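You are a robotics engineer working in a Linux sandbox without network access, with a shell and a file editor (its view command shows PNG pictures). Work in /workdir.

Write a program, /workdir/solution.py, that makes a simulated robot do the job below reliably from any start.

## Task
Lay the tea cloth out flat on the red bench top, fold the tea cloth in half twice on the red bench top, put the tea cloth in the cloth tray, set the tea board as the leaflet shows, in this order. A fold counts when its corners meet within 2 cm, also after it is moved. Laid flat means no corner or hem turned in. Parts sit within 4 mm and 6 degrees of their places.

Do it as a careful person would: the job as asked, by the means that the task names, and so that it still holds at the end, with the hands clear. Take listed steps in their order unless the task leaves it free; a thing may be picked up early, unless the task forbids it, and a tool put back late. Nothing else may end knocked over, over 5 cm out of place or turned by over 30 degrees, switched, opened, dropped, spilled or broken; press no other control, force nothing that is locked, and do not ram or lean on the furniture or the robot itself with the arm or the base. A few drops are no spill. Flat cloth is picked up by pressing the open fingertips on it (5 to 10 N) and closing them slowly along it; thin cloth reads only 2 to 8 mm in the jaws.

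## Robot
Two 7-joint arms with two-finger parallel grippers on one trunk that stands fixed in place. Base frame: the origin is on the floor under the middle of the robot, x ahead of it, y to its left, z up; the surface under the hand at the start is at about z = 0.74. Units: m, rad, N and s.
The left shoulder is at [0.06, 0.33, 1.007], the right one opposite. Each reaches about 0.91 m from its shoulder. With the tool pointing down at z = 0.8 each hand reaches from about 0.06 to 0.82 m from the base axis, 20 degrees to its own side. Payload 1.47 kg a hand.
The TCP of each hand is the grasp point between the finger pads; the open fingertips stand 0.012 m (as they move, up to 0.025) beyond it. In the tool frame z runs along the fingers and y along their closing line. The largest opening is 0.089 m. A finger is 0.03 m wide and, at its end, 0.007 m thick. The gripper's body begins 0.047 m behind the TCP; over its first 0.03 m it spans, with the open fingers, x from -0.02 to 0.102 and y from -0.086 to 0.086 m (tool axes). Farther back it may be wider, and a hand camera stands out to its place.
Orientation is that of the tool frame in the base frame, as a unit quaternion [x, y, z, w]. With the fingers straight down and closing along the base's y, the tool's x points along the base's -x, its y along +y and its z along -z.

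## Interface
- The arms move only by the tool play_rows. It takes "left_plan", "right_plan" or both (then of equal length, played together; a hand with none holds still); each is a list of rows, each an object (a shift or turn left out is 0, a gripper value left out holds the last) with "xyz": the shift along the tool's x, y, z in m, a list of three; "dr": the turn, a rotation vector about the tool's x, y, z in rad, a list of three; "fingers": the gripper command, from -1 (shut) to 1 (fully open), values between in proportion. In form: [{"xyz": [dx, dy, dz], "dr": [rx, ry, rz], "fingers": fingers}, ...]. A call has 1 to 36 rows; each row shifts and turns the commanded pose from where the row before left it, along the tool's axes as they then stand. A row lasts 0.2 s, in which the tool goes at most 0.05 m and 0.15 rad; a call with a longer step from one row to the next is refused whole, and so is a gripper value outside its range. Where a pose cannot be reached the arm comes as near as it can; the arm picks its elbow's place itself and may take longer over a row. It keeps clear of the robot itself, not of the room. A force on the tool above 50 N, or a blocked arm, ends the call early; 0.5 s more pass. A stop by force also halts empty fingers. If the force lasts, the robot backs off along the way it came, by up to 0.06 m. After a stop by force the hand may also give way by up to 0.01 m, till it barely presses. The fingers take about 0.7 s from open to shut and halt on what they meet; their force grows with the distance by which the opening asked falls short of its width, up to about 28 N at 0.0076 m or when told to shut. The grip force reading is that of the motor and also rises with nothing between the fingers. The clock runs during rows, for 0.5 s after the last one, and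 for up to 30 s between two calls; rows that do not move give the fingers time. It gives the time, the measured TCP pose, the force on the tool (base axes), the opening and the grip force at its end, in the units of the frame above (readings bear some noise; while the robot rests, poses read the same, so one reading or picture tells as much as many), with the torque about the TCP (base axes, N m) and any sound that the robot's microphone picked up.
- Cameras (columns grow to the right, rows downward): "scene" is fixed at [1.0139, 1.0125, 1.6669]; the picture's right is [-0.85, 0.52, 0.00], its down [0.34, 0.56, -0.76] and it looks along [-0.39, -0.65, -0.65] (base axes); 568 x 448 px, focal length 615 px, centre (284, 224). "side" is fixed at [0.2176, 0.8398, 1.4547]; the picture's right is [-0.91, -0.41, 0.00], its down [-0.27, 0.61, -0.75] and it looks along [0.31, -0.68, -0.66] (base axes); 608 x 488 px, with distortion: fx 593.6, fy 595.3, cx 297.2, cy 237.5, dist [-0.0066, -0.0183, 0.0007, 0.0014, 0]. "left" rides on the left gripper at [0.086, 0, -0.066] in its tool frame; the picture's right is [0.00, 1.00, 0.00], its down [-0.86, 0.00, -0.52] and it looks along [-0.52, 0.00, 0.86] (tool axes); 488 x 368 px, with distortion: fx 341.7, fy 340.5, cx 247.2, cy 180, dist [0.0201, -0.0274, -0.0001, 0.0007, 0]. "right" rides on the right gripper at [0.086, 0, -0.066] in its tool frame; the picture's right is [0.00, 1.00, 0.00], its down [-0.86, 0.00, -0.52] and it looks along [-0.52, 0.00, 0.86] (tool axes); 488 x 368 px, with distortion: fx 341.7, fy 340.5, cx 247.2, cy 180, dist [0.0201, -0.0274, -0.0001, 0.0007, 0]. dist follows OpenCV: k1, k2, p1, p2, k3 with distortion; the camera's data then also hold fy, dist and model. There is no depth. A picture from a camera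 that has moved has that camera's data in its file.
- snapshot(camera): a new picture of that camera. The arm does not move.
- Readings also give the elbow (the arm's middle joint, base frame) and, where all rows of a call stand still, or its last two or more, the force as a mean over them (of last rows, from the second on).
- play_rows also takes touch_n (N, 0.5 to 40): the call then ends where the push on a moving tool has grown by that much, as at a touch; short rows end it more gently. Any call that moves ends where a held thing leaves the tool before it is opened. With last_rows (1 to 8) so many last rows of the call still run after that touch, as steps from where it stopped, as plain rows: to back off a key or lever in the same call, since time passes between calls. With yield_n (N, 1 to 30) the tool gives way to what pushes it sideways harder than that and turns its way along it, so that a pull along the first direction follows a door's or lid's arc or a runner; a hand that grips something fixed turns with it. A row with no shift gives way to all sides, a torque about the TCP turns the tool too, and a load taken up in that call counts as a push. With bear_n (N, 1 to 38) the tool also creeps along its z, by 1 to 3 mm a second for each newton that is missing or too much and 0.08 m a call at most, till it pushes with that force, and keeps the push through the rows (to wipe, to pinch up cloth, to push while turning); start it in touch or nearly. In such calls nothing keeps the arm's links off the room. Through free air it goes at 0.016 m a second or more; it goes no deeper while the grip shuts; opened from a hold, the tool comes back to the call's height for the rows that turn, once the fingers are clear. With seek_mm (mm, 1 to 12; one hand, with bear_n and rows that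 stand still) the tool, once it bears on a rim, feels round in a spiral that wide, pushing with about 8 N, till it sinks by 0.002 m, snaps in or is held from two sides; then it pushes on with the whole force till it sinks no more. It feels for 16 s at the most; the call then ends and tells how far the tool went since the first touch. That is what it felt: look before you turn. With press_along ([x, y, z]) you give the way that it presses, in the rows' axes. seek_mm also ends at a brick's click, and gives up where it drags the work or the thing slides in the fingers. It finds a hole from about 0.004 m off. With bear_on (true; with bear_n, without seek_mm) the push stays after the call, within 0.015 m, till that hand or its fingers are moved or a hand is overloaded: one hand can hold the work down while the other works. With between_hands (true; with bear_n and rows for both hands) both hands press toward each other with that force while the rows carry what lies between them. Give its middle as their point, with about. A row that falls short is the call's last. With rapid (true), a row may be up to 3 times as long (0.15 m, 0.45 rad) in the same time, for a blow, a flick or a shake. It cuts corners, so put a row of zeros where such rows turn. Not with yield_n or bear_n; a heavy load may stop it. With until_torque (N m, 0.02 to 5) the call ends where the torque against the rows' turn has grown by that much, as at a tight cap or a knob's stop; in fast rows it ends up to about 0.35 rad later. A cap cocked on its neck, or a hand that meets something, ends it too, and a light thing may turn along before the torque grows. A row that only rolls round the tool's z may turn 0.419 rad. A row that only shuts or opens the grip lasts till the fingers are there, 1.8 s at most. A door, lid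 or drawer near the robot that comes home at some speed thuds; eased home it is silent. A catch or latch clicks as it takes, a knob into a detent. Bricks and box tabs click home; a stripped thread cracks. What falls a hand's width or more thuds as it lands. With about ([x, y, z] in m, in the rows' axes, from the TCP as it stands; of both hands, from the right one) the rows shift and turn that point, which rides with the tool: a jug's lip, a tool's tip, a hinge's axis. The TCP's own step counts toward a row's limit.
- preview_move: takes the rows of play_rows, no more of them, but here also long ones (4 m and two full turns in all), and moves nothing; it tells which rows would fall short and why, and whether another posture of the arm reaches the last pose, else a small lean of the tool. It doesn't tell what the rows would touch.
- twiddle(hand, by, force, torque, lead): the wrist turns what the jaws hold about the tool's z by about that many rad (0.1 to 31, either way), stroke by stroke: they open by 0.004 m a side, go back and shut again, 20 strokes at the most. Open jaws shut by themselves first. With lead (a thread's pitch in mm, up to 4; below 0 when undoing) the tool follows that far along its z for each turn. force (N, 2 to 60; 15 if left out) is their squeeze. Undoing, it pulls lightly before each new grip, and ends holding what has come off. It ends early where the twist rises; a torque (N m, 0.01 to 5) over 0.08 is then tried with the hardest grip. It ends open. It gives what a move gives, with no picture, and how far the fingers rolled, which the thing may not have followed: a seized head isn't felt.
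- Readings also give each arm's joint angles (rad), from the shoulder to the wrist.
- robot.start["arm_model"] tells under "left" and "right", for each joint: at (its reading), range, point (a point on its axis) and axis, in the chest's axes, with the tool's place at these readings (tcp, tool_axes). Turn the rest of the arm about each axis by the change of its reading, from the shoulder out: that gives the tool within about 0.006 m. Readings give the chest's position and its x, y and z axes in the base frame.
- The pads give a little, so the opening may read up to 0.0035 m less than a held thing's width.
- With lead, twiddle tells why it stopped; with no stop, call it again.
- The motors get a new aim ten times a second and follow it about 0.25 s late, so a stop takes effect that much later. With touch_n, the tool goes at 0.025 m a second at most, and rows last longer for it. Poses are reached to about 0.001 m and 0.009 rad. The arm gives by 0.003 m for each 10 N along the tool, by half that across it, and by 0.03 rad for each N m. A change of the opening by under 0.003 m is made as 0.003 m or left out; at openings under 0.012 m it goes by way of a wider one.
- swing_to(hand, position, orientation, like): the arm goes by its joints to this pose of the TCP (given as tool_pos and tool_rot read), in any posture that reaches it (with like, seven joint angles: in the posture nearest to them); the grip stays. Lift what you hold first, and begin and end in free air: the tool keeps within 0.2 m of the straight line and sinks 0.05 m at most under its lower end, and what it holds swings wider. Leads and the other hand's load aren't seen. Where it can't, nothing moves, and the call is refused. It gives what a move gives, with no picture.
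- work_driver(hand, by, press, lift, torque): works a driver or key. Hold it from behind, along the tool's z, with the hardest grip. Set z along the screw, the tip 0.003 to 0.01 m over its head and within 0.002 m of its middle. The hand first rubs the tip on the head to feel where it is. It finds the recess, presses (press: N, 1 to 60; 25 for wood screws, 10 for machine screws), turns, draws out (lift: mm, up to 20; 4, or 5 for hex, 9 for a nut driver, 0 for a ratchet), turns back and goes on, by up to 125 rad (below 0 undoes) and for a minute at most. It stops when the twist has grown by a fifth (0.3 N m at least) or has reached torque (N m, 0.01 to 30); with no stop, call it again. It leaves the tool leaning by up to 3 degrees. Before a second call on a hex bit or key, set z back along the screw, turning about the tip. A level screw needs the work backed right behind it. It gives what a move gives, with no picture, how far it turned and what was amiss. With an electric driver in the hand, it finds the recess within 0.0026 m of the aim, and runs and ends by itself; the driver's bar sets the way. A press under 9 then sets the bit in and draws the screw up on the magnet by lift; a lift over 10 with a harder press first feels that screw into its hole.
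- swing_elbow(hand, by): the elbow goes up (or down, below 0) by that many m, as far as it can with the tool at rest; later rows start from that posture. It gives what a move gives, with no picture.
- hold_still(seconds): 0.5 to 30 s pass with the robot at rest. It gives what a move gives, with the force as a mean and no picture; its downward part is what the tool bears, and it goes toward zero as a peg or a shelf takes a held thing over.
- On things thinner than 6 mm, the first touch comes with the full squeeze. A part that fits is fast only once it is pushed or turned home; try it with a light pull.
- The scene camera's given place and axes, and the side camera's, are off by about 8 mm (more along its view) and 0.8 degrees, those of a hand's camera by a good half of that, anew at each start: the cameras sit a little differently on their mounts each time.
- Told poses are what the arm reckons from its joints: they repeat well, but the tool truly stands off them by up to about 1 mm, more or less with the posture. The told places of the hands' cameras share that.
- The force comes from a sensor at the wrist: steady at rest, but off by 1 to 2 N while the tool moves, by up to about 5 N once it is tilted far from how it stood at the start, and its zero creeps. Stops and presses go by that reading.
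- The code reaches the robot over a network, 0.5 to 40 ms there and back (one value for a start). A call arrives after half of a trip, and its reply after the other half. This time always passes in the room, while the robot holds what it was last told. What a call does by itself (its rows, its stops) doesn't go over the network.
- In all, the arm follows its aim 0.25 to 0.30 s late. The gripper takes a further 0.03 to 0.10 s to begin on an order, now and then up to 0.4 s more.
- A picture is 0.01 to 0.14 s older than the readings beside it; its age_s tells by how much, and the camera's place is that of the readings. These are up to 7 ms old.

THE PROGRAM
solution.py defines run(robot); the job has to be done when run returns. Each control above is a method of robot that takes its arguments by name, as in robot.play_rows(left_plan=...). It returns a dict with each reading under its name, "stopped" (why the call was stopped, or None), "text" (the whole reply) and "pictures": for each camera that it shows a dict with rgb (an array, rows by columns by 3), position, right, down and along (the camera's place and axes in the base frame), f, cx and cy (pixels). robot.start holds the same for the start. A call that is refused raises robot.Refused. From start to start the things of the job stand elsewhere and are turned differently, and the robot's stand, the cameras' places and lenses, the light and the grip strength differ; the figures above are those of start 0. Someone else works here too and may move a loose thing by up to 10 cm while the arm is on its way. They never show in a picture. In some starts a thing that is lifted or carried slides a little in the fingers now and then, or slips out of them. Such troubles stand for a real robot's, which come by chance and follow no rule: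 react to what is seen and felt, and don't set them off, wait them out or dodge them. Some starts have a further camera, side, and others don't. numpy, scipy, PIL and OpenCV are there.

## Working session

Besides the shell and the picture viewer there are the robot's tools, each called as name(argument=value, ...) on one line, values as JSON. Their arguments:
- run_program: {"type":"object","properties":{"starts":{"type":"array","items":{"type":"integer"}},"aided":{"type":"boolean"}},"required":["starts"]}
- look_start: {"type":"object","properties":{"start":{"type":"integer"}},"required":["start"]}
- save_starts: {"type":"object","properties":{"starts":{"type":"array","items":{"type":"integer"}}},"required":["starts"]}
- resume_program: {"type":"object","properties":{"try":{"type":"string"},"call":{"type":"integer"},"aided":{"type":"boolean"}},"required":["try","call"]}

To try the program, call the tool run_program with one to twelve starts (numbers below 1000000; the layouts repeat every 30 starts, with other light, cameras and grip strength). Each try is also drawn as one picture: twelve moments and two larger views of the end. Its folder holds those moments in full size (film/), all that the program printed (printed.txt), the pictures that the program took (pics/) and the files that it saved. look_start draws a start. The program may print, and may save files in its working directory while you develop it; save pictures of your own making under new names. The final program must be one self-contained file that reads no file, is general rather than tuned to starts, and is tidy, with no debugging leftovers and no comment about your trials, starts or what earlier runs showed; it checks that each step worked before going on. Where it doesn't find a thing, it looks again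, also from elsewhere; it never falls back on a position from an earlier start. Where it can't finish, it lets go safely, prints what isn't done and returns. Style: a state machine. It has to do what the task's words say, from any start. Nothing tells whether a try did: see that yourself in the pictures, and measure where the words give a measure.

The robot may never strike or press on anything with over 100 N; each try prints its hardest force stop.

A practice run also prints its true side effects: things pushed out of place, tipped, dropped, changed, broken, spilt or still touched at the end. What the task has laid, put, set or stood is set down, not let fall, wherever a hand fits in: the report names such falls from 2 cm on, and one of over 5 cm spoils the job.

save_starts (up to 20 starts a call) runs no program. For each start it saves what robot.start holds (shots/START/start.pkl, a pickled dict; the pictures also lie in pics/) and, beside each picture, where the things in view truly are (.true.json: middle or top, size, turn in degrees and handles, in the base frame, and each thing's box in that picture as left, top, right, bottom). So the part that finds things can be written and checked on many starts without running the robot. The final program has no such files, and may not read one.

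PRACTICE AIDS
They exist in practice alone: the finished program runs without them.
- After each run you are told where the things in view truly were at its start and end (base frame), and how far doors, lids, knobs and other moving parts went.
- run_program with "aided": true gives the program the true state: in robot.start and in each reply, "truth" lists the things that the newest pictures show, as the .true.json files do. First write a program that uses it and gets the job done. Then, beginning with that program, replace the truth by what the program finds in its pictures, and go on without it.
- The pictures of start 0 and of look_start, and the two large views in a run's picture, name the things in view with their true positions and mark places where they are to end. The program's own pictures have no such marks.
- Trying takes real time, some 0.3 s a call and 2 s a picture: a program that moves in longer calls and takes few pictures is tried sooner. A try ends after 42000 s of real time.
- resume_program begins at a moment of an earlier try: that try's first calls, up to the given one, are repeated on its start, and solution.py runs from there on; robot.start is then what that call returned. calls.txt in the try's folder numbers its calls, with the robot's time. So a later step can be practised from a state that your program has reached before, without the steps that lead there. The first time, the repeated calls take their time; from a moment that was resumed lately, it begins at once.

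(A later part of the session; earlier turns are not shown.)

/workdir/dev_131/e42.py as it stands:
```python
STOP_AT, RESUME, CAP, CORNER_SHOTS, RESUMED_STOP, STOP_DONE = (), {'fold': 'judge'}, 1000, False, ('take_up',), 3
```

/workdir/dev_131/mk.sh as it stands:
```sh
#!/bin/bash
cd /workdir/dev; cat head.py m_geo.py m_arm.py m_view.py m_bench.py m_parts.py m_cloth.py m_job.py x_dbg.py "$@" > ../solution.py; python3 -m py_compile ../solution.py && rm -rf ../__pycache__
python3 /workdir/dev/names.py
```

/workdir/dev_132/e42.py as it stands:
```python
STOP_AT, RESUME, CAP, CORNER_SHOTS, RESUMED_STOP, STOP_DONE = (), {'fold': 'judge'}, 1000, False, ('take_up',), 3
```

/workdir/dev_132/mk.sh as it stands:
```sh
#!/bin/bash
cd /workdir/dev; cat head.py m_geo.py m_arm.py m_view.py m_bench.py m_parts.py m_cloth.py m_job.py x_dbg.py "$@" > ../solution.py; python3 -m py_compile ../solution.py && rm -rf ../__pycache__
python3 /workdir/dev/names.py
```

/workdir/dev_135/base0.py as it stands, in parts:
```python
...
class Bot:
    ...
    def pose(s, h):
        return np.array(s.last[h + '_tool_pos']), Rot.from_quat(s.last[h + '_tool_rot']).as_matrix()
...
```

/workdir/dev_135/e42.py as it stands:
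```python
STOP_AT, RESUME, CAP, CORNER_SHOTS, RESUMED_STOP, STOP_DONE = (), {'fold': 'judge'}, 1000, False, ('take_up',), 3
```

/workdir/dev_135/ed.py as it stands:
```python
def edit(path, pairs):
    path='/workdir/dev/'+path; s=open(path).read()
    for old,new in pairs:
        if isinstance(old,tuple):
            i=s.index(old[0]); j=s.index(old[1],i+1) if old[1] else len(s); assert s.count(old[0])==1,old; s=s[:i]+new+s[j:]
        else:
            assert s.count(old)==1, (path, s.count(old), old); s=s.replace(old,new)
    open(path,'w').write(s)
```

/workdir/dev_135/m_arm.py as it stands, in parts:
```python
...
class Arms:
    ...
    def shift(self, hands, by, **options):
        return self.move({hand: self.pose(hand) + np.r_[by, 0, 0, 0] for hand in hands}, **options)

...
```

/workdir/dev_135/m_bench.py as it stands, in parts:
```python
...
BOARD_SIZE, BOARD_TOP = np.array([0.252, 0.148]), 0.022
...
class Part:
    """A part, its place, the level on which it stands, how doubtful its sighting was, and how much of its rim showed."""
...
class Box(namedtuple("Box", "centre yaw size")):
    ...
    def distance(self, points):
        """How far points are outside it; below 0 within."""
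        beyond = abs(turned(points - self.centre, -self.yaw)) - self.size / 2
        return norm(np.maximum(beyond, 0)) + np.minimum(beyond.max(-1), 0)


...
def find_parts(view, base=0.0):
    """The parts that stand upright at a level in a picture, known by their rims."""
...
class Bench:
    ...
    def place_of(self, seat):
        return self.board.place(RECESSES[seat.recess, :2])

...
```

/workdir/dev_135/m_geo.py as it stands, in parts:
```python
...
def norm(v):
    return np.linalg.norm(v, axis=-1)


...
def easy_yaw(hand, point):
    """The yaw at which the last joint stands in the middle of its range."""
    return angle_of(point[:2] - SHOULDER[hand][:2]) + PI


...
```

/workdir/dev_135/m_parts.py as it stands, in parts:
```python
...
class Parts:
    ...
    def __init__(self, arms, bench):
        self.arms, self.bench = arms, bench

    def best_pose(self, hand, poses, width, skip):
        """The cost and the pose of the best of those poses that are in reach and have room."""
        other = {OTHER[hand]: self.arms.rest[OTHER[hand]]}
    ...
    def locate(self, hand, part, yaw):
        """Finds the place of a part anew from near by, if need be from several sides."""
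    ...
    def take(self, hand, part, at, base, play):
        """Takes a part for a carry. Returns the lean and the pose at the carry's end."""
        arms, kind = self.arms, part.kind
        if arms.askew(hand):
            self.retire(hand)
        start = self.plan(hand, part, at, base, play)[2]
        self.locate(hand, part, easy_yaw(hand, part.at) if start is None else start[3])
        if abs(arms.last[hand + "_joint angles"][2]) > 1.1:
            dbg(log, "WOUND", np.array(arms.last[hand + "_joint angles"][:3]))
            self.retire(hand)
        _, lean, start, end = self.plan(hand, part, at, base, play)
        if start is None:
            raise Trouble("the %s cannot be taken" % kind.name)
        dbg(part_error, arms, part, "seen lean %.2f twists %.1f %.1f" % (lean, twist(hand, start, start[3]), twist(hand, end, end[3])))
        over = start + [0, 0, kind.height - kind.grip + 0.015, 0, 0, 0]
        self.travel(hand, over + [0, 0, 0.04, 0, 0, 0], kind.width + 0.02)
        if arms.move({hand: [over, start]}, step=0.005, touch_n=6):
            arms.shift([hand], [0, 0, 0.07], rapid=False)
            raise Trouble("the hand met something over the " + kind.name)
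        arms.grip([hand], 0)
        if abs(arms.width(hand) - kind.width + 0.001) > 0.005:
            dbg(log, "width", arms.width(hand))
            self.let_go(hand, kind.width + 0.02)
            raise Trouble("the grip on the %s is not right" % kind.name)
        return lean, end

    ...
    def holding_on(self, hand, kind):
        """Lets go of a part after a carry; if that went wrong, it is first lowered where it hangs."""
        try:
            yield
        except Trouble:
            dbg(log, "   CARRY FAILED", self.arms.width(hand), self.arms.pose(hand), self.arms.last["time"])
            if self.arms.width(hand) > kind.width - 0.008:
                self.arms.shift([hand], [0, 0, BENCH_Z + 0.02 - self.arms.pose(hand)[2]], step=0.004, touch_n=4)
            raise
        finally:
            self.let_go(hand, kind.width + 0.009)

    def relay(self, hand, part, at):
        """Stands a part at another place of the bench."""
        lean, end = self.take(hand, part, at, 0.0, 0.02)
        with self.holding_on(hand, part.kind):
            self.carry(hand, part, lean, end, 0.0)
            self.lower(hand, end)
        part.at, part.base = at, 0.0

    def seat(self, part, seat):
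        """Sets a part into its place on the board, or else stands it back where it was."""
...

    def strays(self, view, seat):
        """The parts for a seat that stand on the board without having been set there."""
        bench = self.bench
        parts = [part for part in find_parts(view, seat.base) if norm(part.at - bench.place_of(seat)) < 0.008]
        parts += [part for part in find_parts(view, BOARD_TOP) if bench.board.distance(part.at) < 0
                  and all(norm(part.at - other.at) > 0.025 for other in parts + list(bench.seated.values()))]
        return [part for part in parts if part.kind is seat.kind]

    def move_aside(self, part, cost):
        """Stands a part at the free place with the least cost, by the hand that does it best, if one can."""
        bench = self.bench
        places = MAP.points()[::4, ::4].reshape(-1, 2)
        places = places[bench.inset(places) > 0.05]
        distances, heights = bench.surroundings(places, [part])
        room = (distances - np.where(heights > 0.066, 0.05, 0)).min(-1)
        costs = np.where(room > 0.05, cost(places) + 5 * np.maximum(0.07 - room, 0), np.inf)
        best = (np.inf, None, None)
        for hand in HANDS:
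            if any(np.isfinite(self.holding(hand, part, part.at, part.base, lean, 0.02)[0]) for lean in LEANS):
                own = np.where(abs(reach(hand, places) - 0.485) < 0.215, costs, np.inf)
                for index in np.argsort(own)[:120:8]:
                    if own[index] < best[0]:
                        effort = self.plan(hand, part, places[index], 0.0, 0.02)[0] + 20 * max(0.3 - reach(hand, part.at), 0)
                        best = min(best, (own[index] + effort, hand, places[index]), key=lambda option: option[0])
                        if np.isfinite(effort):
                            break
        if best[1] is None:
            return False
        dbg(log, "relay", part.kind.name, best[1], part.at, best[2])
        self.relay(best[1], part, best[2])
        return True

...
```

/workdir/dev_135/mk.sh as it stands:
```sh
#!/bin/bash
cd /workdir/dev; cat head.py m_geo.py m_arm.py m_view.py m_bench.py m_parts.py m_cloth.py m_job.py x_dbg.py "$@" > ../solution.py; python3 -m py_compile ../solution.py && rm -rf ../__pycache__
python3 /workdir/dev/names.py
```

View /workdir/view/a.png

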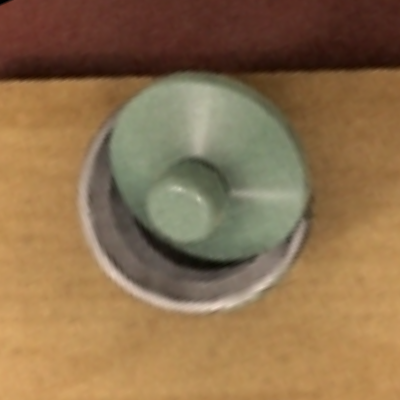

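```bash
cd /workdir/dev && python3 - <<'E'
from ed import edit
edit('m_parts.py',[
('''        self.arms, self.bench = arms, bench

    def best_pose''','''        self.arms, self.bench = arms, bench
        self.lost_at = np.zeros(2)

    def best_pose'''),
('''        self.locate(hand, part, easy_yaw(hand, part.at) if start is None else start[3])
''','''        if part.shown:
            self.locate(hand, part, easy_yaw(hand, part.at) if start is None else start[3])
'''),
('''step=0.005, touch_n=6):
            arms.shift([hand], [0, 0, 0.07]''','''step=0.005, touch_n=6 if part.shown else 3) and part.shown:
            arms.shift([hand], [0, 0, 0.07]'''),
('''self.arms.pose(hand), self.arms.last["time"])
''','''self.arms.pose(hand), self.arms.last["time"])
            self.lost_at = self.arms.pose(hand)[:2]
'''),
('''        part.at, part.base = at, 0.0
''','''        part.at, part.base, part.shown = at, 0.0, 1.0
'''),
(('''    def strays''','''    def move_aside'''),'''    def strays(self, view, seat):
        """The parts for a seat that stand on the board without having been set there. One that
        was lost over the seat, and shows upright nowhere, is taken to lie askew in it."""
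        bench = self.bench
        at, seated = bench.place_of(seat), list(bench.seated.values())
        parts = [part for part in find_parts(view, seat.base) if norm(part.at - at) < 0.008]
        parts += [part for part in find_parts(view, BOARD_TOP) if bench.board.distance(part.at) < 0
                  and all(norm(part.at - other.at) > 0.025 for other in parts + seated)]
        if norm(self.lost_at - at) < 0.03 and sum(part.kind is seat.kind for part in parts + seated + bench.loose) < seat.kind.count:
            parts.append(Part(seat.kind, at, seat.base + 0.005, shown=0.0))
        return [part for part in parts if part.kind is seat.kind]

'''),
])
E
sed -n '/def strays/,/def move_aside/p' m_parts.py
cat > e52.py <<'E'
STOP_AT, RESUME, CAP, CORNER_SHOTS, RESUMED_STOP = (), {}, 330, False, ()
def on_resume(job):
    job.parts.lost_at = np.array([.397, .51])
E
./mk.sh e52.py
```

```text
    def strays(self, view, seat):
        """The parts for a seat that stand on the board without having been set there. One that
        was lost over the seat, and shows upright nowhere, is taken to lie askew in it."""
        bench = self.bench
        at, seated = bench.place_of(seat), list(bench.seated.values())
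        parts = [part for part in find_parts(view, seat.base) if norm(part.at - at) < 0.008]
        parts += [part for part in find_parts(view, BOARD_TOP) if bench.board.distance(part.at) < 0
                  and all(norm(part.at - other.at) > 0.025 for other in parts + seated)]
        if norm(self.lost_at - at) < 0.03 and sum(part.kind is seat.kind for part in parts + seated + bench.loose) < seat.kind.count:
            parts.append(Part(seat.kind, at, seat.base + 0.005, shown=0.0))
        return [part for part in parts if part.kind is seat.kind]

    def move_aside(self, part, cost):
```

resume_program(try="132_start411", call=512, aided=true)

```text
start 411: the program ran to its end; ended at 1271 s after 184 calls; force stops 0; side effects: none; picture: runs/135_start411/film.png
truly, at the start (base frame, m): tea cloth middle [0.551, 0.237, 0.757], its own corners [[0.525, 0.33, 0.745], [0.505, 0.234, 0.741], [0.496, 0.142, 0.741], [0.656, 0.241, 0.741]], 27% lying open; red bench top top [0.625, 0.23, 0.74], turned -90.0 degrees; tray top [0.606, 0.529, 0.745], turned -107.0 degrees; tea board middle [0.359, 0.46, 0.751], turned -88.0 degrees; brewing pot middle [0.464, 0.011, 0.771], turned -36.0 degrees; leaf caddy middle [0.591, 0.017, 0.772], turned 59.0 degrees; tasting cup middle [0.341, 0.242, 0.759], turned -97.0 degrees; tasting cup middle [0.262, 0.276, 0.759], turned 67.0 degrees; tasting cup middle [0.571, -0.225, 0.759], turned -137.0 degrees; tasting cup middle [0.543, -0.069, 0.759], turned 84.0 degrees; tea strainer middle [0.388, -0.188, 0.762], turned -130.0 degrees; pot lid middle [0.712, -0.082, 0.755], turned -31.0 degrees; cloth tray middle [0.606, 0.529, 0.749], turned -107.0 degrees
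truly, at the end (base frame, m): tea cloth middle [0.607, 0.524, 0.751], its own corners [[0.518, 0.484, 0.75], [0.518, 0.485, 0.753], [0.519, 0.482, 0.754], [0.519, 0.487, 0.746]], 25% lying open; red bench top top [0.625, 0.23, 0.74], turned -90.0 degrees; tray top [0.608, 0.535, 0.745], turned -107.0 degrees; tea board middle [0.355, 0.455, 0.751], turned -91.0 degrees; brewing pot middle [0.394, 0.503, 0.783], turned 31.0 degrees; leaf caddy middle [0.392, 0.406, 0.784], turned 116.0 degrees; tasting cup middle [0.318, 0.55, 0.771], turned -25.0 degrees; tasting cup middle [0.381, 0.201, 0.759], turned 56.0 degrees; tasting cup middle [0.581, -0.3, 0.759], turned -144.0 degrees; tasting cup middle [0.681, -0.3, 0.759], turned 63.0 degrees; tea strainer middle [0.396, 0.503, 0.8], turned -42.0 degrees; pot lid middle [0.395, 0.503, 0.825], turned 39.0 degrees; cloth tray middle [0.608, 0.535, 0.749], turned -107.0 degrees
set_board: the caddy does not go into its place
```

```bash
cd /workdir; cut -c1-200 runs/135_start411/log.txt | grep -v straighten; sed -n '513,560p' runs/135_start411/calls.txt | cut -c1-150
```

```text
clock 06:19:28
restored /workdir/runs/132_start411/state919.1.pkl 919.1
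> set_board call 512 t 919.1 wall 1183
relay lid left [.396 .51 ] [.4  .66]
  lid [.396 .51 ] seen lean .00 twists .0 .0 (array([-4.1  2. ]) 34 [.799 .861]) t 922.9
   carry 14 top .083 w .0192 lean 0 gap .007 [.4   .66  .784 3.912] q [-.159 -.133 -.332]
   hover [-.1 -.9]
> set_board call 528 t 944.9 wall 1204
   carry 13 top .083 w .0175 lean 0 gap .002 [.396 .51  .854 3.633] q [-.365  .347 -.4  ]
   hover [-.243  1.233]
   SEAT lid dz .0050 [-.043  .233]
   SEEK dz -.0017 [ 1.057 -.367]
> set_board call 548 t 993.3 wall 1269
relay caddy right [ .722 -.182] [ .54 -.06]
   carry 18 top .000 w .0432 lean 0 gap .010 [ .54  -.06   .799  3.654] q [ .244  .913 -.035]
   hover [.5 1. ]
> set_board call 568 t 1028.2 wall 1294
   carry 36 top .022 w .0432 lean 0 gap .010 [.399 .414 .811 3.384] q [.518 .702 .204]
   hover [ .547 -.935]
   SEAT caddy dz .0042 [ .547 -.035]
   SEEK dz .0046 [-5.353 -.135]
   carry 36 top .023 w .0432 lean 0 gap .010 [ .542 -.058  .799  2.461] q [-.098 -.202 -.161]
   hover [-.1 -.6]
TROUBLE the caddy does not go into its place [ .542 -.058  .854] [ .489 -.509  1.081] call 599
> survey call 602 t 1101.0 wall 1352
survey 5 3
> set_board call 635 t 1143.6 wall 1387
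   carry 36 top .022 w .0432 lean 0 gap .010 [.396 .414 .811 3.385] q [.22  .789 .599]
   hover [.441 .306]
   SEAT caddy dz .0078 [-.359 -.394]
   SEEK dz -.0002 [-5.259 -6.994]
> set_board call 656 t 1194.3 wall 1434
   carry 22 top .022 w .0439 lean 0 gap .003 [.318 .552 .793 3.651] q [-.126 -.141  .302]
   hover [ .228 -.349]
   SEAT cup dz .0079 [.328 .051]
   SEEK dz -.0011 [-1.272 -1.549]
> set_board call 676 t 1232.2 wall 1466
relay cup right [.262 .277] [.38 .2 ]
   carry 13 top .000 w .0424 lean 0 gap .010 [.38  .2   .781 4.169] q [.965 .827 .384]
   hover [-.1 -. ]
> set_board call 696 t 1270.6 wall 1493
513 921.9 s play_rows
514 922.9 s hold_still
515 923.0 s snapshot
516 926.3 s play_rows
517 927.4 s hold_still
518 930.7 s play_rows
519 931.9 s play_rows
520 937.1 s play_rows
521 938.1 s hold_still
522 938.9 s play_rows
523 939.9 s hold_still
524 940.7 s play_rows
525 941.7 s hold_still
526 942.8 s play_rows
527 943.8 s play_rows
528 944.9 s play_rows
529 947.3 s play_rows
530 948.3 s hold_still
531 948.3 s snapshot
532 952.7 s play_rows
533 953.7 s hold_still
534 953.7 s snapshot
535 956.5 s play_rows
536 957.5 s hold_still
537 961.1 s play_rows
538 962.3 s play_rows
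539 966.6 s play_rows
540 967.6 s hold_still
541 968.4 s play_rows
542 969.4 s hold_still
543 970.1 s play_rows
544 971.2 s hold_still
545 973.0 s play_rows
546 990.6 s play_rows
547 992.0 s play_rows
548 993.3 s play_rows
549 995.5 s play_rows
550 996.5 s hold_still
551 996.5 s snapshot
552 1000.8 s play_rows
553 1005.0 s play_rows
554 1006.0 s hold_still
555 1006.1 s snapshot
556 1007.9 s play_rows
557 1008.9 s hold_still
558 1013.1 s play_rows
559 1014.6 s play_rows
560 1019.0 s play_rows
```

```bash
cd /workdir; for r in 128 132; do for f in runs/${r}_start*/log.txt; do echo -n "$(basename $(dirname $f)): "; grep -E "SEAT|SEEK" $f | awk '{ if ($1=="SEAT") printf "%s %s | ", substr($2,1,3), $4; else printf "SEEK %s | ", $3}'; echo; done; done
```

```text
128_start347: 
128_start348: 
128_start352: 
128_start365: 
128_start374: 
128_start377: 
128_start378: 
128_start384: 
128_start386: 
128_start390: 
128_start393: 
128_start397: 
132_start402: pot .0027 | SEEK -.0037 | str .0001 | lid .0001 | cad .0002 | cup .0085 | SEEK -.0006 | cup -.0007 | cup -.0002 | cup .0084 | SEEK -.0006 | 
132_start403: pot .0081 | SEEK -.0029 | str .0009 | lid .0005 | cad -.0004 | cup .0083 | SEEK -.0007 | cup -.0003 | cup -.0018 | cup .0102 | SEEK .0002 | 
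132_start404: pot .0024 | SEEK -.0082 | pot -.0006 | str .0012 | lid .0005 | cad -.0000 | cup .0006 | cup -.0006 | cup -.0000 | cup -.0006 | 
132_start405: 
132_start406: pot .0002 | str -.0002 | lid .0051 | SEEK -.0010 | cad -.0005 | cup -.0003 | cup .0004 | cup .0087 | SEEK -.0004 | cup -.0008 | 
132_start407: pot .0034 | SEEK -.0017 | str .0327 | SEEK .0194 | str .0012 | lid -.0001 | cad -.0013 | cad -.0008 | cup .0085 | SEEK .0001 | cup .0100 | SEEK .0011 | cup -.0017 | cup -.0004 | 
132_start408: pot .0068 | SEEK -.0057 | str .0001 | lid -.0004 | cad -.0001 | cup -.0005 | cup .0086 | SEEK -.0016 | cup .0014 | cup -.0011 | 
132_start409: pot -.0006 | str .0001 | lid -.0008 | cad -.0005 | cup -.0007 | cup -.0004 | cup -.0006 | cup -.0002 | 
132_start410: pot -.0001 | str .0001 | lid .0045 | SEEK -.0031 | cad -.0007 | cup -.0007 | cup .0004 | cup -.0003 | cup .0090 | SEEK -.0002 | 
132_start411: pot -.0008 | str .0004 | 
132_start412: pot .0033 | SEEK -.0028 | str .0335 | SEEK .0006 | lid .0065 | SEEK -.0015 | cad .0086 | SEEK -.0001 | cup -.0006 | cup .0082 | SEEK -.0004 | cup -.0002 | cup -.0002 | 
132_start413: pot -.0004 | str .0008 | lid .0048 | SEEK .0042 | lid .0053 | SEEK -.0014 | cad -.0004 | cup -.0000 | cup .0012 | cup -.0002 | cup .0081 | SEEK -.0010 | 
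```

```bash
cd /workdir; sed -i 's/1000/1500/' dev/e42.py; dev/mk.sh e42.py
```

```text
(no output)
```

run_program(starts=[469,452,456,447,440,441,442,443,444,445,446,448], aided=true)

```text
start 469: the program ran to its end; ended at 1019 s after 501 calls; force stops 0; side effects: none; picture: runs/136_start469/film.png
truly, at the start (base frame, m): tea cloth middle [0.513, 0.277, 0.772], its own corners [[0.499, 0.378, 0.741], [0.469, 0.29, 0.751], [0.454, 0.177, 0.789], [0.584, 0.296, 0.742]], 21% lying open; red bench top top [0.725, 0.33, 0.74], turned -90.0 degrees; tray top [0.743, 0.666, 0.745], turned -115.0 degrees; tea board middle [0.434, 0.589, 0.751], turned -85.0 degrees; brewing pot middle [0.489, 0.17, 0.771], turned 23.0 degrees; leaf caddy middle [0.42, 0.052, 0.772], turned -146.0 degrees; tasting cup middle [0.587, 0.095, 0.759], turned -42.0 degrees; tasting cup middle [0.496, -0.021, 0.759], turned -179.0 degrees; tasting cup middle [0.714, 0.193, 0.759], turned 167.0 degrees; tasting cup middle [0.615, -0.06, 0.759], turned -145.0 degrees; tea strainer middle [0.463, -0.167, 0.762], turned 120.0 degrees; pot lid middle [0.422, 0.328, 0.755], turned 110.0 degrees
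truly, at the end (base frame, m): tea cloth middle [0.74, 0.66, 0.75], its own corners [[0.649, 0.623, 0.748], [0.648, 0.625, 0.749], [0.65, 0.618, 0.753], [0.651, 0.623, 0.746]], 26% lying open; red bench top top [0.725, 0.33, 0.74], turned -90.0 degrees; tray top [0.743, 0.666, 0.745], turned -115.0 degrees; tea board middle [0.434, 0.589, 0.751], turned -85.0 degrees; brewing pot middle [0.541, 0.781, 0.771], turned 87.0 degrees; leaf caddy middle [0.38, 0.881, 0.772], turned -48.0 degrees; tasting cup middle [0.441, 0.801, 0.759], turned 33.0 degrees; tasting cup middle [0.481, 0.861, 0.759], turned -77.0 degrees; tasting cup middle [0.741, 0.281, 0.759], turned 174.0 degrees; tasting cup middle [0.698, -0.281, 0.759], turned -167.0 degrees; pot lid middle [0.402, 0.34, 0.755], turned 112.0 degrees

start 452: the program ran to its end; ended at 837 s after 413 calls; force stops 0; side effects: none; picture: runs/136_start452/film.png
truly, at the start (base frame, m): tea cloth middle [0.424, 0.334, 0.759], its own corners [[0.407, 0.413, 0.743], [0.387, 0.328, 0.741], [0.393, 0.232, 0.741], [0.518, 0.34, 0.741]], 22% lying open; red bench top top [0.575, 0.28, 0.74], turned -90.0 degrees; tray top [0.554, 0.641, 0.745], turned -116.0 degrees; tea board middle [0.299, 0.61, 0.751], turned -94.0 degrees; brewing pot middle [0.317, 0.136, 0.771], turned -165.0 degrees; leaf caddy middle [0.346, -0.098, 0.772], turned -159.0 degrees; tasting cup middle [0.232, 0.026, 0.759], turned -165.0 degrees; tasting cup middle [0.417, 0.095, 0.759], turned 100.0 degrees; tasting cup middle [0.251, -0.13, 0.759], turned 33.0 degrees; tasting cup middle [0.302, 0.021, 0.759], turned -10.0 degrees; tea strainer middle [0.578, -0.057, 0.762], turned 58.0 degrees; pot lid middle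 [0.278, 0.4, 0.755], turned -163.0 degrees; cloth tray middle [0.554, 0.641, 0.749], turned -116.0 degrees
truly, at the end (base frame, m): tea cloth middle [0.55, 0.649, 0.75], its own corners [[0.452, 0.63, 0.75], [0.457, 0.633, 0.751], [0.459, 0.626, 0.751], [0.45, 0.629, 0.746]], 26% lying open; red bench top top [0.575, 0.28, 0.74], turned -90.0 degrees; tray top [0.556, 0.645, 0.745], turned -116.0 degrees; tea board middle [0.299, 0.61, 0.751], turned -94.0 degrees; brewing pot middle [0.3, 0.318, 0.771], turned -158.0 degrees; leaf caddy middle [0.239, -0.338, 0.772], turned -177.0 degrees; tasting cup middle [0.24, 0.278, 0.759], turned -121.0 degrees; tasting cup middle [0.28, 0.82, 0.759], turned -160.0 degrees; tasting cup middle [0.26, -0.279, 0.759], turned 28.0 degrees; tasting cup middle [0.38, 0.799, 0.759], turned 97.0 degrees; tea strainer middle [0.619, -0.281, 0.762], turned 50.0 degrees; pot lid middle [0.278, 0.4, 0.755], turned -163.0 degrees; cloth tray middle [0.556, 0.645, 0.749], turned -116.0 degrees
clear: the grip on the strainer is not right

start 456: the program ran to its end; ended at 736 s after 369 calls; force stops 0; side effects: none; picture: runs/136_start456/film.png
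truly, at the start (base frame, m): tea cloth middle [0.676, 0.258, 0.758], its own corners [[0.63, 0.337, 0.748], [0.624, 0.245, 0.741], [0.65, 0.155, 0.741], [0.764, 0.299, 0.741]], 26% lying open; red bench top top [0.775, 0.23, 0.74], turned -90.0 degrees; tray top [0.775, 0.59, 0.745], turned -93.0 degrees; tea board middle [0.491, 0.565, 0.751], turned -93.0 degrees; brewing pot middle [0.536, 0.004, 0.771], turned -94.0 degrees; leaf caddy middle [0.66, -0.177, 0.772], turned -104.0 degrees; tasting cup middle [0.456, 0.228, 0.759], turned 170.0 degrees; tasting cup middle [0.505, 0.102, 0.759], turned 127.0 degrees; tasting cup middle [0.448, -0.082, 0.759], turned -120.0 degrees; tasting cup middle [0.713, 0.022, 0.759], turned 70.0 degrees; tea strainer middle [0.531, -0.151, 0.762], turned 78.0 degrees; pot lid middle [0.487, 0.324, 0.755], turned 27.0 degrees
truly, at the end (base frame, m): tea cloth middle [0.779, 0.595, 0.75], its own corners [[0.708, 0.664, 0.748], [0.709, 0.666, 0.749], [0.707, 0.664, 0.751], [0.709, 0.66, 0.746]], 25% lying open; red bench top top [0.775, 0.23, 0.74], turned -90.0 degrees; tray top [0.781, 0.607, 0.745], turned -98.0 degrees; tea board middle [0.491, 0.565, 0.751], turned -93.0 degrees; brewing pot middle [0.738, -0.319, 0.771], turned -128.0 degrees; leaf caddy middle [0.658, -0.279, 0.772], turned -116.0 degrees; tasting cup middle [0.421, 0.38, 0.759], turned -173.0 degrees; tasting cup middle [0.48, 0.76, 0.759], turned -164.0 degrees; tasting cup middle [0.438, -0.38, 0.759], turned -157.0 degrees; tasting cup middle [0.581, 0.761, 0.759], turned 135.0 degrees; tea strainer middle [0.539, -0.379, 0.762], turned 49.0 degrees; pot lid middle [0.487, 0.324, 0.755], turned 27.0 degrees

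start 447: the program ran to its end; ended at 1608 s after 718 calls; force stops 0; side effects: none; picture: runs/136_start447/film.png
truly, at the start (base frame, m): tea cloth middle [0.516, 0.282, 0.759], its own corners [[0.504, 0.376, 0.744], [0.46, 0.3, 0.744], [0.454, 0.199, 0.741], [0.634, 0.306, 0.741]], 28% lying open; red bench top top [0.625, 0.28, 0.74], turned -90.0 degrees; tray top [0.606, 0.6, 0.745], turned -94.0 degrees; tea board middle [0.342, 0.6, 0.751], turned -86.0 degrees; brewing pot middle [0.572, -0.035, 0.771], turned -6.0 degrees; leaf caddy middle [0.459, 0.013, 0.772], turned -119.0 degrees; tasting cup middle [0.296, -0.093, 0.759], turned 174.0 degrees; tasting cup middle [0.317, 0.234, 0.759], turned 19.0 degrees; tasting cup middle [0.366, 0.041, 0.759], turned -64.0 degrees; tasting cup middle [0.283, 0.109, 0.759], turned -162.0 degrees; tea strainer middle [0.472, -0.129, 0.762], turned 133.0 degrees; pot lid middle [0.327, 0.311, 0.755], turned -24.0 degrees; cloth tray middle [0.606, 0.6, 0.749], turned -94.0 degrees; leaflet middle [0.774, 0.197, 0.873], turned -98.0 degrees
truly, at the end (base frame, m): tea cloth middle [0.39, 0.04, 0.745], its own corners [[0.323, 0.117, 0.744], [0.323, 0.108, 0.747], [0.321, 0.11, 0.741], [0.32, 0.108, 0.742]], 26% lying open; red bench top top [0.625, 0.28, 0.74], turned -90.0 degrees; tray top [0.606, 0.6, 0.745], turned -94.0 degrees; tea board middle [0.342, 0.6, 0.751], turned -86.0 degrees; brewing pot middle [0.682, -0.119, 0.771], turned -31.0 degrees; leaf caddy middle [0.663, -0.32, 0.772], turned -160.0 degrees; tasting cup middle [0.683, -0.219, 0.759], turned 150.0 degrees; tasting cup middle [0.38, 0.4, 0.759], turned 75.0 degrees; tasting cup middle [0.381, 0.8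, 0.759], turned 35.0 degrees; tasting cup middle [0.28, 0.799, 0.759], turned -51.0 degrees; tea strainer middle [0.563, -0.3, 0.762], turned 109.0 degrees; pot lid middle [0.327, 0.311, 0.755], turned -24.0 degrees

start 440: the program ran to its end; ended at 780 s after 410 calls; force stops 0; side effects: none; picture: runs/136_start440/film.png
truly, at the start (base frame, m): tea cloth middle [0.641, 0.176, 0.757], its own corners [[0.642, 0.268, 0.746], [0.588, 0.207, 0.741], [0.57, 0.106, 0.741], [0.739, 0.162, 0.766]], 24% lying open; red bench top top [0.725, 0.23, 0.74], turned -90.0 degrees; tray top [0.697, 0.589, 0.745], turned -70.0 degrees; tea board middle [0.444, 0.588, 0.751], turned -83.0 degrees; brewing pot middle [0.42, 0.313, 0.771], turned 59.0 degrees; leaf caddy middle [0.471, 0.052, 0.772], turned -155.0 degrees; tasting cup middle [0.694, -0.193, 0.759], turned -142.0 degrees; tasting cup middle [0.533, -0.132, 0.759], turned 151.0 degrees; tasting cup middle [0.658, -0.095, 0.759], turned -123.0 degrees; tasting cup middle [0.407, -0.154, 0.759], turned 165.0 degrees; tea strainer middle [0.537, -0.232, 0.762], turned -131.0 degrees; pot lid middle [0.444, -0.252, 0.755], turned 149.0 degrees; cloth tray middle [0.697, 0.589, 0.749], turned -70.0 degrees
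truly, at the end (base frame, m): tea cloth middle [0.699, 0.59, 0.75], its own corners [[0.608, 0.622, 0.747], [0.604, 0.625, 0.749], [0.603, 0.621, 0.75], [0.609, 0.618, 0.746]], 26% lying open; red bench top top [0.725, 0.23, 0.74], turned -90.0 degrees; tray top [0.697, 0.59, 0.745], turned -70.0 degrees; tea board middle [0.444, 0.588, 0.751], turned -83.0 degrees; brewing pot middle [0.38, 0.339, 0.771], turned 64.0 degrees; leaf caddy middle [0.4, 0.779, 0.772], turned -68.0 degrees; tasting cup middle [0.7, -0.26, 0.759], turned -147.0 degrees; tasting cup middle [0.601, -0.4, 0.759], turned 121.0 degrees; tasting cup middle [0.661, -0.34, 0.759], turned -145.0 degrees; tasting cup middle [0.539, -0.34, 0.759], turned 139.0 degrees; tea strainer middle [0.6, -0.26, 0.762], turned -136.0 degrees; pot lid middle [0.44, -0.34, 0.755], turned 136.0 degrees; cloth tray middle [0.697, 0.59, 0.749], turned -70.0 degrees

start 441: the program ran to its end; ended at 735 s after 360 calls; force stops 0; side effects: none; picture: runs/136_start441/film.png
truly, at the start (base frame, m): tea cloth middle [0.551, 0.237, 0.757], its own corners [[0.525, 0.33, 0.745], [0.505, 0.234, 0.741], [0.496, 0.142, 0.741], [0.656, 0.241, 0.741]], 27% lying open; red bench top top [0.625, 0.23, 0.74], turned -90.0 degrees; tray top [0.606, 0.529, 0.745], turned -107.0 degrees; tea board middle [0.359, 0.46, 0.751], turned -88.0 degrees; brewing pot middle [0.464, 0.011, 0.771], turned -36.0 degrees; leaf caddy middle [0.591, 0.017, 0.772], turned 59.0 degrees; tasting cup middle [0.341, 0.242, 0.759], turned -97.0 degrees; tasting cup middle [0.262, 0.276, 0.759], turned 67.0 degrees; tasting cup middle [0.571, -0.225, 0.759], turned -137.0 degrees; tasting cup middle [0.543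, -0.069, 0.759], turned 84.0 degrees; tea strainer middle [0.388, -0.188, 0.762], turned -130.0 degrees; pot lid middle [0.712, -0.082, 0.755], turned -31.0 degrees
truly, at the end (base frame, m): tea cloth middle [0.604, 0.528, 0.751], its own corners [[0.514, 0.506, 0.75], [0.514, 0.487, 0.746], [0.513, 0.491, 0.747], [0.512, 0.495, 0.748]], 25% lying open; red bench top top [0.625, 0.23, 0.74], turned -90.0 degrees; tray top [0.608, 0.534, 0.745], turned -107.0 degrees; tea board middle [0.359, 0.46, 0.751], turned -88.0 degrees; brewing pot middle [0.42, 0.66, 0.771], turned 45.0 degrees; leaf caddy middle [0.718, -0.18, 0.772], turned 39.0 degrees; tasting cup middle [0.339, 0.28, 0.759], turned -107.0 degrees; tasting cup middle [0.262, 0.276, 0.759], turned 67.0 degrees; tasting cup middle [0.579, -0.3, 0.759], turned -144.0 degrees; tasting cup middle [0.679, -0.3, 0.759], turned 59.0 degrees; tea strainer middle [0.3, -0.3, 0.762], turned -141.0 degrees; pot lid middle [0.712, -0.082, 0.755], turned -31.0 degrees; cloth tray middle [0.608, 0.534, 0.749], turned -107.0 degrees

start 442: the program ran to its end; ended at 1307 s after 678 calls; force stops 0; side effects: none; picture: runs/136_start442/film.png
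truly, at the start (base frame, m): tea cloth middle [0.526, 0.188, 0.759], its own corners [[0.487, 0.269, 0.749], [0.472, 0.179, 0.741], [0.472, 0.111, 0.741], [0.598, 0.196, 0.743]], 24% lying open; red bench top top [0.675, 0.18, 0.74], turned -90.0 degrees; tray top [0.673, 0.527, 0.745], turned -121.0 degrees; tea board middle [0.397, 0.424, 0.751], turned -87.0 degrees; brewing pot middle [0.343, -0.074, 0.771], turned -16.0 degrees; leaf caddy middle [0.457, 0.013, 0.772], turned -32.0 degrees; tasting cup middle [0.677, -0.129, 0.759], turned -165.0 degrees; tasting cup middle [0.517, -0.233, 0.759], turned 42.0 degrees; tasting cup middle [0.376, -0.219, 0.759], turned -94.0 degrees; tasting cup middle [0.385, -0.331, 0.759], turned 144.0 degrees; tea strainer middle [0.639, 0.046, 0.762], turned -26.0 degrees; pot lid middle [0.337, 0.123, 0.755], turned 146.0 degrees; cloth tray middle [0.673, 0.527, 0.749], turned -121.0 degrees
truly, at the end (base frame, m): tea cloth middle [0.681, 0.535, 0.749], its own corners [[0.591, 0.508, 0.763], [0.588, 0.511, 0.746], [0.585, 0.512, 0.748], [0.59, 0.511, 0.763]], 26% lying open; red bench top top [0.675, 0.18, 0.74], turned -90.0 degrees; tray top [0.677, 0.533, 0.745], turned -121.0 degrees; tea board middle [0.397, 0.424, 0.751], turned -87.0 degrees; brewing pot middle [0.34, 0.621, 0.771], turned 85.0 degrees; leaf caddy middle [0.501, 0.721, 0.772], turned 49.0 degrees; tasting cup middle [0.738, -0.18, 0.759], turned -168.0 degrees; tasting cup middle [0.509, -0.288, 0.759], turned 8.0 degrees; tasting cup middle [0.479, -0.381, 0.759], turned -96.0 degrees; tasting cup middle [0.385, -0.331, 0.759], turned 144.0 degrees; tea strainer middle [0.481, 0.62, 0.762], turned 35.0 degrees; pot lid middle [0.401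, 0.701, 0.755], turned -129.0 degrees; cloth tray middle [0.677, 0.533, 0.749], turned -121.0 degrees
clear: the grip on the cup is not right
clear: the cup is not where it was

start 443: the program ran to its end; ended at 774 s after 392 calls; force stops 0; side effects: none; picture: runs/136_start443/film.png
truly, at the start (base frame, m): tea cloth middle [0.511, 0.334, 0.759], its own corners [[0.506, 0.424, 0.746], [0.461, 0.354, 0.741], [0.454, 0.278, 0.745], [0.617, 0.339, 0.741]], 24% lying open; red bench top top [0.625, 0.33, 0.74], turned -90.0 degrees; tray top [0.669, 0.596, 0.745], turned -98.0 degrees; tea board middle [0.349, 0.627, 0.751], turned -93.0 degrees; brewing pot middle [0.589, 0.198, 0.771], turned 131.0 degrees; leaf caddy middle [0.319, -0.038, 0.772], turned -159.0 degrees; tasting cup middle [0.342, 0.333, 0.759], turned 35.0 degrees; tasting cup middle [0.342, -0.188, 0.759], turned -114.0 degrees; tasting cup middle [0.364, 0.126, 0.759], turned 62.0 degrees; tasting cup middle [0.477, 0.017, 0.759], turned -6.0 degrees; tea strainer middle [0.501, -0.15, 0.762], turned -71.0 degrees; pot lid middle [0.358, 0.209, 0.755], turned 15.0 degrees; leaflet middle [0.84, 0.204, 0.873], turned -109.0 degrees
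truly, at the end (base frame, m): tea cloth middle [0.674, 0.605, 0.749], its own corners [[0.602, 0.547, 0.747], [0.586, 0.548, 0.746], [0.59, 0.545, 0.748], [0.604, 0.548, 0.746]], 27% lying open; red bench top top [0.625, 0.33, 0.74], turned -90.0 degrees; tray top [0.67, 0.602, 0.745], turned -98.0 degrees; tea board middle [0.349, 0.627, 0.751], turned -93.0 degrees; brewing pot middle [0.381, 0.42, 0.771], turned 172.0 degrees; leaf caddy middle [0.381, 0.82, 0.772], turned -46.0 degrees; tasting cup middle [0.342, 0.333, 0.759], turned 35.0 degrees; tasting cup middle [0.739, -0.18, 0.759], turned -129.0 degrees; tasting cup middle [0.28, 0.258, 0.759], turned 74.0 degrees; tasting cup middle [0.501, 0.78, 0.759], turned 77.0 degrees; tea strainer middle [0.739, -0.279, 0.762], turned -124.0 degrees; pot lid middle [0.358, 0.209, 0.755], turned 15.0 degrees; cloth tray middle [0.67, 0.602, 0.749], turned -98.0 degrees
clear: the grip on the strainer is not right

start 444: the program ran to its end; ended at 997 s after 493 calls; force stops 0; side effects: none; picture: runs/136_start444/film.png
truly, at the start (base frame, m): tea cloth middle [0.564, 0.074, 0.756], its own corners [[0.572, 0.166, 0.745], [0.509, 0.107, 0.742], [0.489, 0.039, 0.751], [0.618, 0.04, 0.741]], 25% lying open; red bench top top [0.675, 0.08, 0.74], turned -90.0 degrees; tray top [0.604, 0.427, 0.745], turned -98.0 degrees; tea board middle [0.38, 0.402, 0.751], turned -89.0 degrees; brewing pot middle [0.358, -0.353, 0.771], turned -105.0 degrees; leaf caddy middle [0.76, -0.22, 0.772], turned 23.0 degrees; tasting cup middle [0.332, 0.196, 0.759], turned 97.0 degrees; tasting cup middle [0.605, -0.215, 0.759], turned 14.0 degrees; tasting cup middle [0.357, 0.045, 0.759],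 turned -95.0 degrees; tasting cup middle [0.635, -0.443, 0.759], turned -17.0 degrees; tea strainer middle [0.478, -0.196, 0.762], turned -110.0 degrees; pot lid middle [0.369, -0.26, 0.755], turned 165.0 degrees; cloth tray middle [0.604, 0.427, 0.749], turned -98.0 degrees
truly, at the end (base frame, m): tea cloth middle [0.605, 0.421, 0.749], its own corners [[0.532, 0.36, 0.761], [0.522, 0.362, 0.746], [0.521, 0.363, 0.748], [0.529, 0.363, 0.75]], 27% lying open; red bench top top [0.675, 0.08, 0.74], turned -90.0 degrees; tray top [0.604, 0.431, 0.745], turned -97.0 degrees; tea board middle [0.38, 0.402, 0.751], turned -89.0 degrees; brewing pot middle [0.358, -0.353, 0.771], turned -105.0 degrees; leaf caddy middle [0.76, -0.22, 0.772], turned 23.0 degrees; tasting cup middle [0.34, 0.6, 0.759], turned 167.0 degrees; tasting cup middle [0.605, -0.215, 0.759], turned 14.0 degrees; tasting cup middle [0.439, 0.62, 0.759], turned -13.0 degrees; tasting cup middle [0.635, -0.443, 0.759], turned -17.0 degrees; tea strainer middle [0.577, -0.301, 0.762], turned -129.0 degrees; pot lid middle [0.455, -0.321, 0.755], turned 152.0 degrees; cloth tray middle [0.604, 0.431, 0.749], turned -97.0 degrees
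clear: the grip on the strainer is not right

start 445: the program ran to its end; ended at 997 s after 510 calls; force stops 0; side effects: none; picture: runs/136_start445/film.png
truly, at the start (base frame, m): tea cloth middle [0.535, 0.108, 0.759], its own corners [[0.483, 0.192, 0.747], [0.488, 0.1, 0.741], [0.511, 0.005, 0.741], [0.618, 0.164, 0.741]], 23% lying open; red bench top top [0.675, 0.08, 0.74], turned -90.0 degrees; tray top [0.681, 0.317, 0.745], turned -104.0 degrees; tea board middle [0.38, 0.41, 0.751], turned -88.0 degrees; brewing pot middle [0.352, -0.065, 0.771], turned 36.0 degrees; leaf caddy middle [0.575, -0.282, 0.772], turned -20.0 degrees; tasting cup middle [0.657, -0.192, 0.759], turned -150.0 degrees; tasting cup middle [0.442, -0.268, 0.759], turned -45.0 degrees; tasting cup middle [0.537, -0.207, 0.759], turned 41.0 degrees; tasting cup middle [0.349, -0.247, 0.759], turned -170.0 degrees; tea strainer middle [0.471, -0.373, 0.762], turned 54.0 degrees; pot lid middle [0.635, -0.033, 0.755], turned 13.0 degrees; cloth tray middle [0.681, 0.317, 0.749], turned -104.0 degrees
truly, at the end (base frame, m): tea cloth middle [0.684, 0.314, 0.749], its own corners [[0.598, 0.265, 0.746], [0.602, 0.265, 0.748], [0.595, 0.264, 0.749], [0.602, 0.259, 0.752]], 27% lying open; red bench top top [0.675, 0.08, 0.74], turned -90.0 degrees; tray top [0.683, 0.324, 0.745], turned -104.0 degrees; tea board middle [0.38, 0.41, 0.751], turned -88.0 degrees; brewing pot middle [0.641, 0.54, 0.771], turned 110.0 degrees; leaf caddy middle [0.575, -0.282, 0.772], turned -20.0 degrees; tasting cup middle [0.677, -0.42, 0.759], turned 168.0 degrees; tasting cup middle [0.398, -0.439, 0.759], turned -72.0 degrees; tasting cup middle [0.578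, -0.38, 0.759], turned 45.0 degrees; tasting cup middle [0.337, -0.36, 0.759], turned 170.0 degrees; tea strainer middle [0.471, -0.373, 0.762], turned 54.0 degrees; pot lid middle [0.519, 0.5, 0.755], turned 66.0 degrees
stow: the grip does not hold all layers

start 446: the program ran to its end; ended at 861 s after 458 calls; force stops 0; side effects: none; picture: runs/136_start446/film.png
truly, at the start (base frame, m): tea cloth middle [0.506, 0.021, 0.76], its own corners [[0.474, 0.107, 0.746], [0.467, 0.01, 0.741], [0.492, -0.084, 0.741], [0.573, 0.053, 0.741]], 19% lying open; red bench top top [0.675, -0.02, 0.74], turned -90.0 degrees; tray top [0.704, 0.314, 0.745], turned -92.0 degrees; tea board middle [0.396, 0.25, 0.751], turned -81.0 degrees; brewing pot middle [0.436, -0.248, 0.771], turned 36.0 degrees; leaf caddy middle [0.429, -0.158, 0.772], turned 171.0 degrees; tasting cup middle [0.565, -0.183, 0.759], turned 76.0 degrees; tasting cup middle [0.345, -0.409, 0.759], turned 12.0 degrees; tasting cup middle [0.568, -0.253, 0.759], turned 91.0 degrees; tasting cup middle [0.327, -0.133, 0.759], turned 22.0 degrees; tea strainer middle [0.648, -0.229, 0.762], turned 40.0 degrees; pot lid middle [0.525, -0.391, 0.755], turned -57.0 degrees; cloth tray middle [0.704, 0.314, 0.749], turned -92.0 degrees
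truly, at the end (base frame, m): tea cloth middle [0.7, 0.319, 0.749], its own corners [[0.625, 0.252, 0.75], [0.629, 0.253, 0.751], [0.631, 0.251, 0.751], [0.629, 0.252, 0.746]], 26% lying open; red bench top top [0.675, -0.02, 0.74], turned -90.0 degrees; tray top [0.704, 0.32, 0.745], turned -91.0 degrees; tea board middle [0.396, 0.25, 0.751], turned -81.0 degrees; brewing pot middle [0.441, -0.461, 0.771], turned -19.0 degrees; leaf caddy middle [0.499, 0.439, 0.772], turned -122.0 degrees; tasting cup middle [0.637, -0.48, 0.759], turned 48.0 degrees; tasting cup middle [0.336, -0.458, 0.759], turned 6.0 degrees; tasting cup middle [0.537, -0.5, 0.759], turned 63.0 degrees; tasting cup middle [0.339, 0.439, 0.759], turned 103.0 degrees; tea strainer middle [0.678, -0.381, 0.762], turned 2.0 degrees; pot lid middle [0.576, -0.4, 0.755], turned -58.0 degrees
clear: the grip on the cup is not right

start 448: the program ran to its end; ended at 799 s after 426 calls; force stops 0; side effects: none; picture: runs/136_start448/film.png
truly, at the start (base frame, m): tea cloth middle [0.562, 0.1, 0.757], its own corners [[0.577, 0.195, 0.743], [0.512, 0.129, 0.741], [0.49, 0.04, 0.741], [0.669, 0.096, 0.741]], 25% lying open; red bench top top [0.675, 0.08, 0.74], turned -90.0 degrees; tray top [0.703, 0.423, 0.745], turned -68.0 degrees; tea board middle [0.369, 0.37, 0.751], turned -89.0 degrees; brewing pot middle [0.55, -0.251, 0.771], turned 57.0 degrees; leaf caddy middle [0.358, 0.108, 0.772], turned 148.0 degrees; tasting cup middle [0.349, -0.052, 0.759], turned 163.0 degrees; tasting cup middle [0.37, -0.362, 0.759], turned 101.0 degrees; tasting cup middle [0.463, -0.113, 0.759], turned -127.0 degrees; tasting cup middle [0.65, -0.141, 0.759], turned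 -133.0 degrees; tea strainer middle [0.453, -0.296, 0.762], turned -172.0 degrees; pot lid middle [0.394, -0.203, 0.755], turned -98.0 degrees; cloth tray middle [0.703, 0.423, 0.749], turned -68.0 degrees
truly, at the end (base frame, m): tea cloth middle [0.704, 0.433, 0.751], its own corners [[0.614, 0.463, 0.748], [0.613, 0.469, 0.749], [0.611, 0.463, 0.751], [0.613, 0.463, 0.746]], 24% lying open; red bench top top [0.675, 0.08, 0.74], turned -90.0 degrees; tray top [0.703, 0.423, 0.745], turned -68.0 degrees; tea board middle [0.369, 0.37, 0.751], turned -89.0 degrees; brewing pot middle [0.58, -0.281, 0.771], turned 54.0 degrees; leaf caddy middle [0.36, 0.581, 0.772], turned -136.0 degrees; tasting cup middle [0.579, 0.601, 0.759], turned -117.0 degrees; tasting cup middle [0.37, -0.362, 0.759], turned 101.0 degrees; tasting cup middle [0.481, 0.56, 0.759], turned -50.0 degrees; tasting cup middle [0.68, -0.32, 0.759], turned -179.0 degrees; tea strainer middle [0.478, -0.38, 0.762], turned 176.0 degrees; pot lid middle [0.342, -0.461, 0.755], turned -167.0 degrees
clear: the grip on the lid is not right
```

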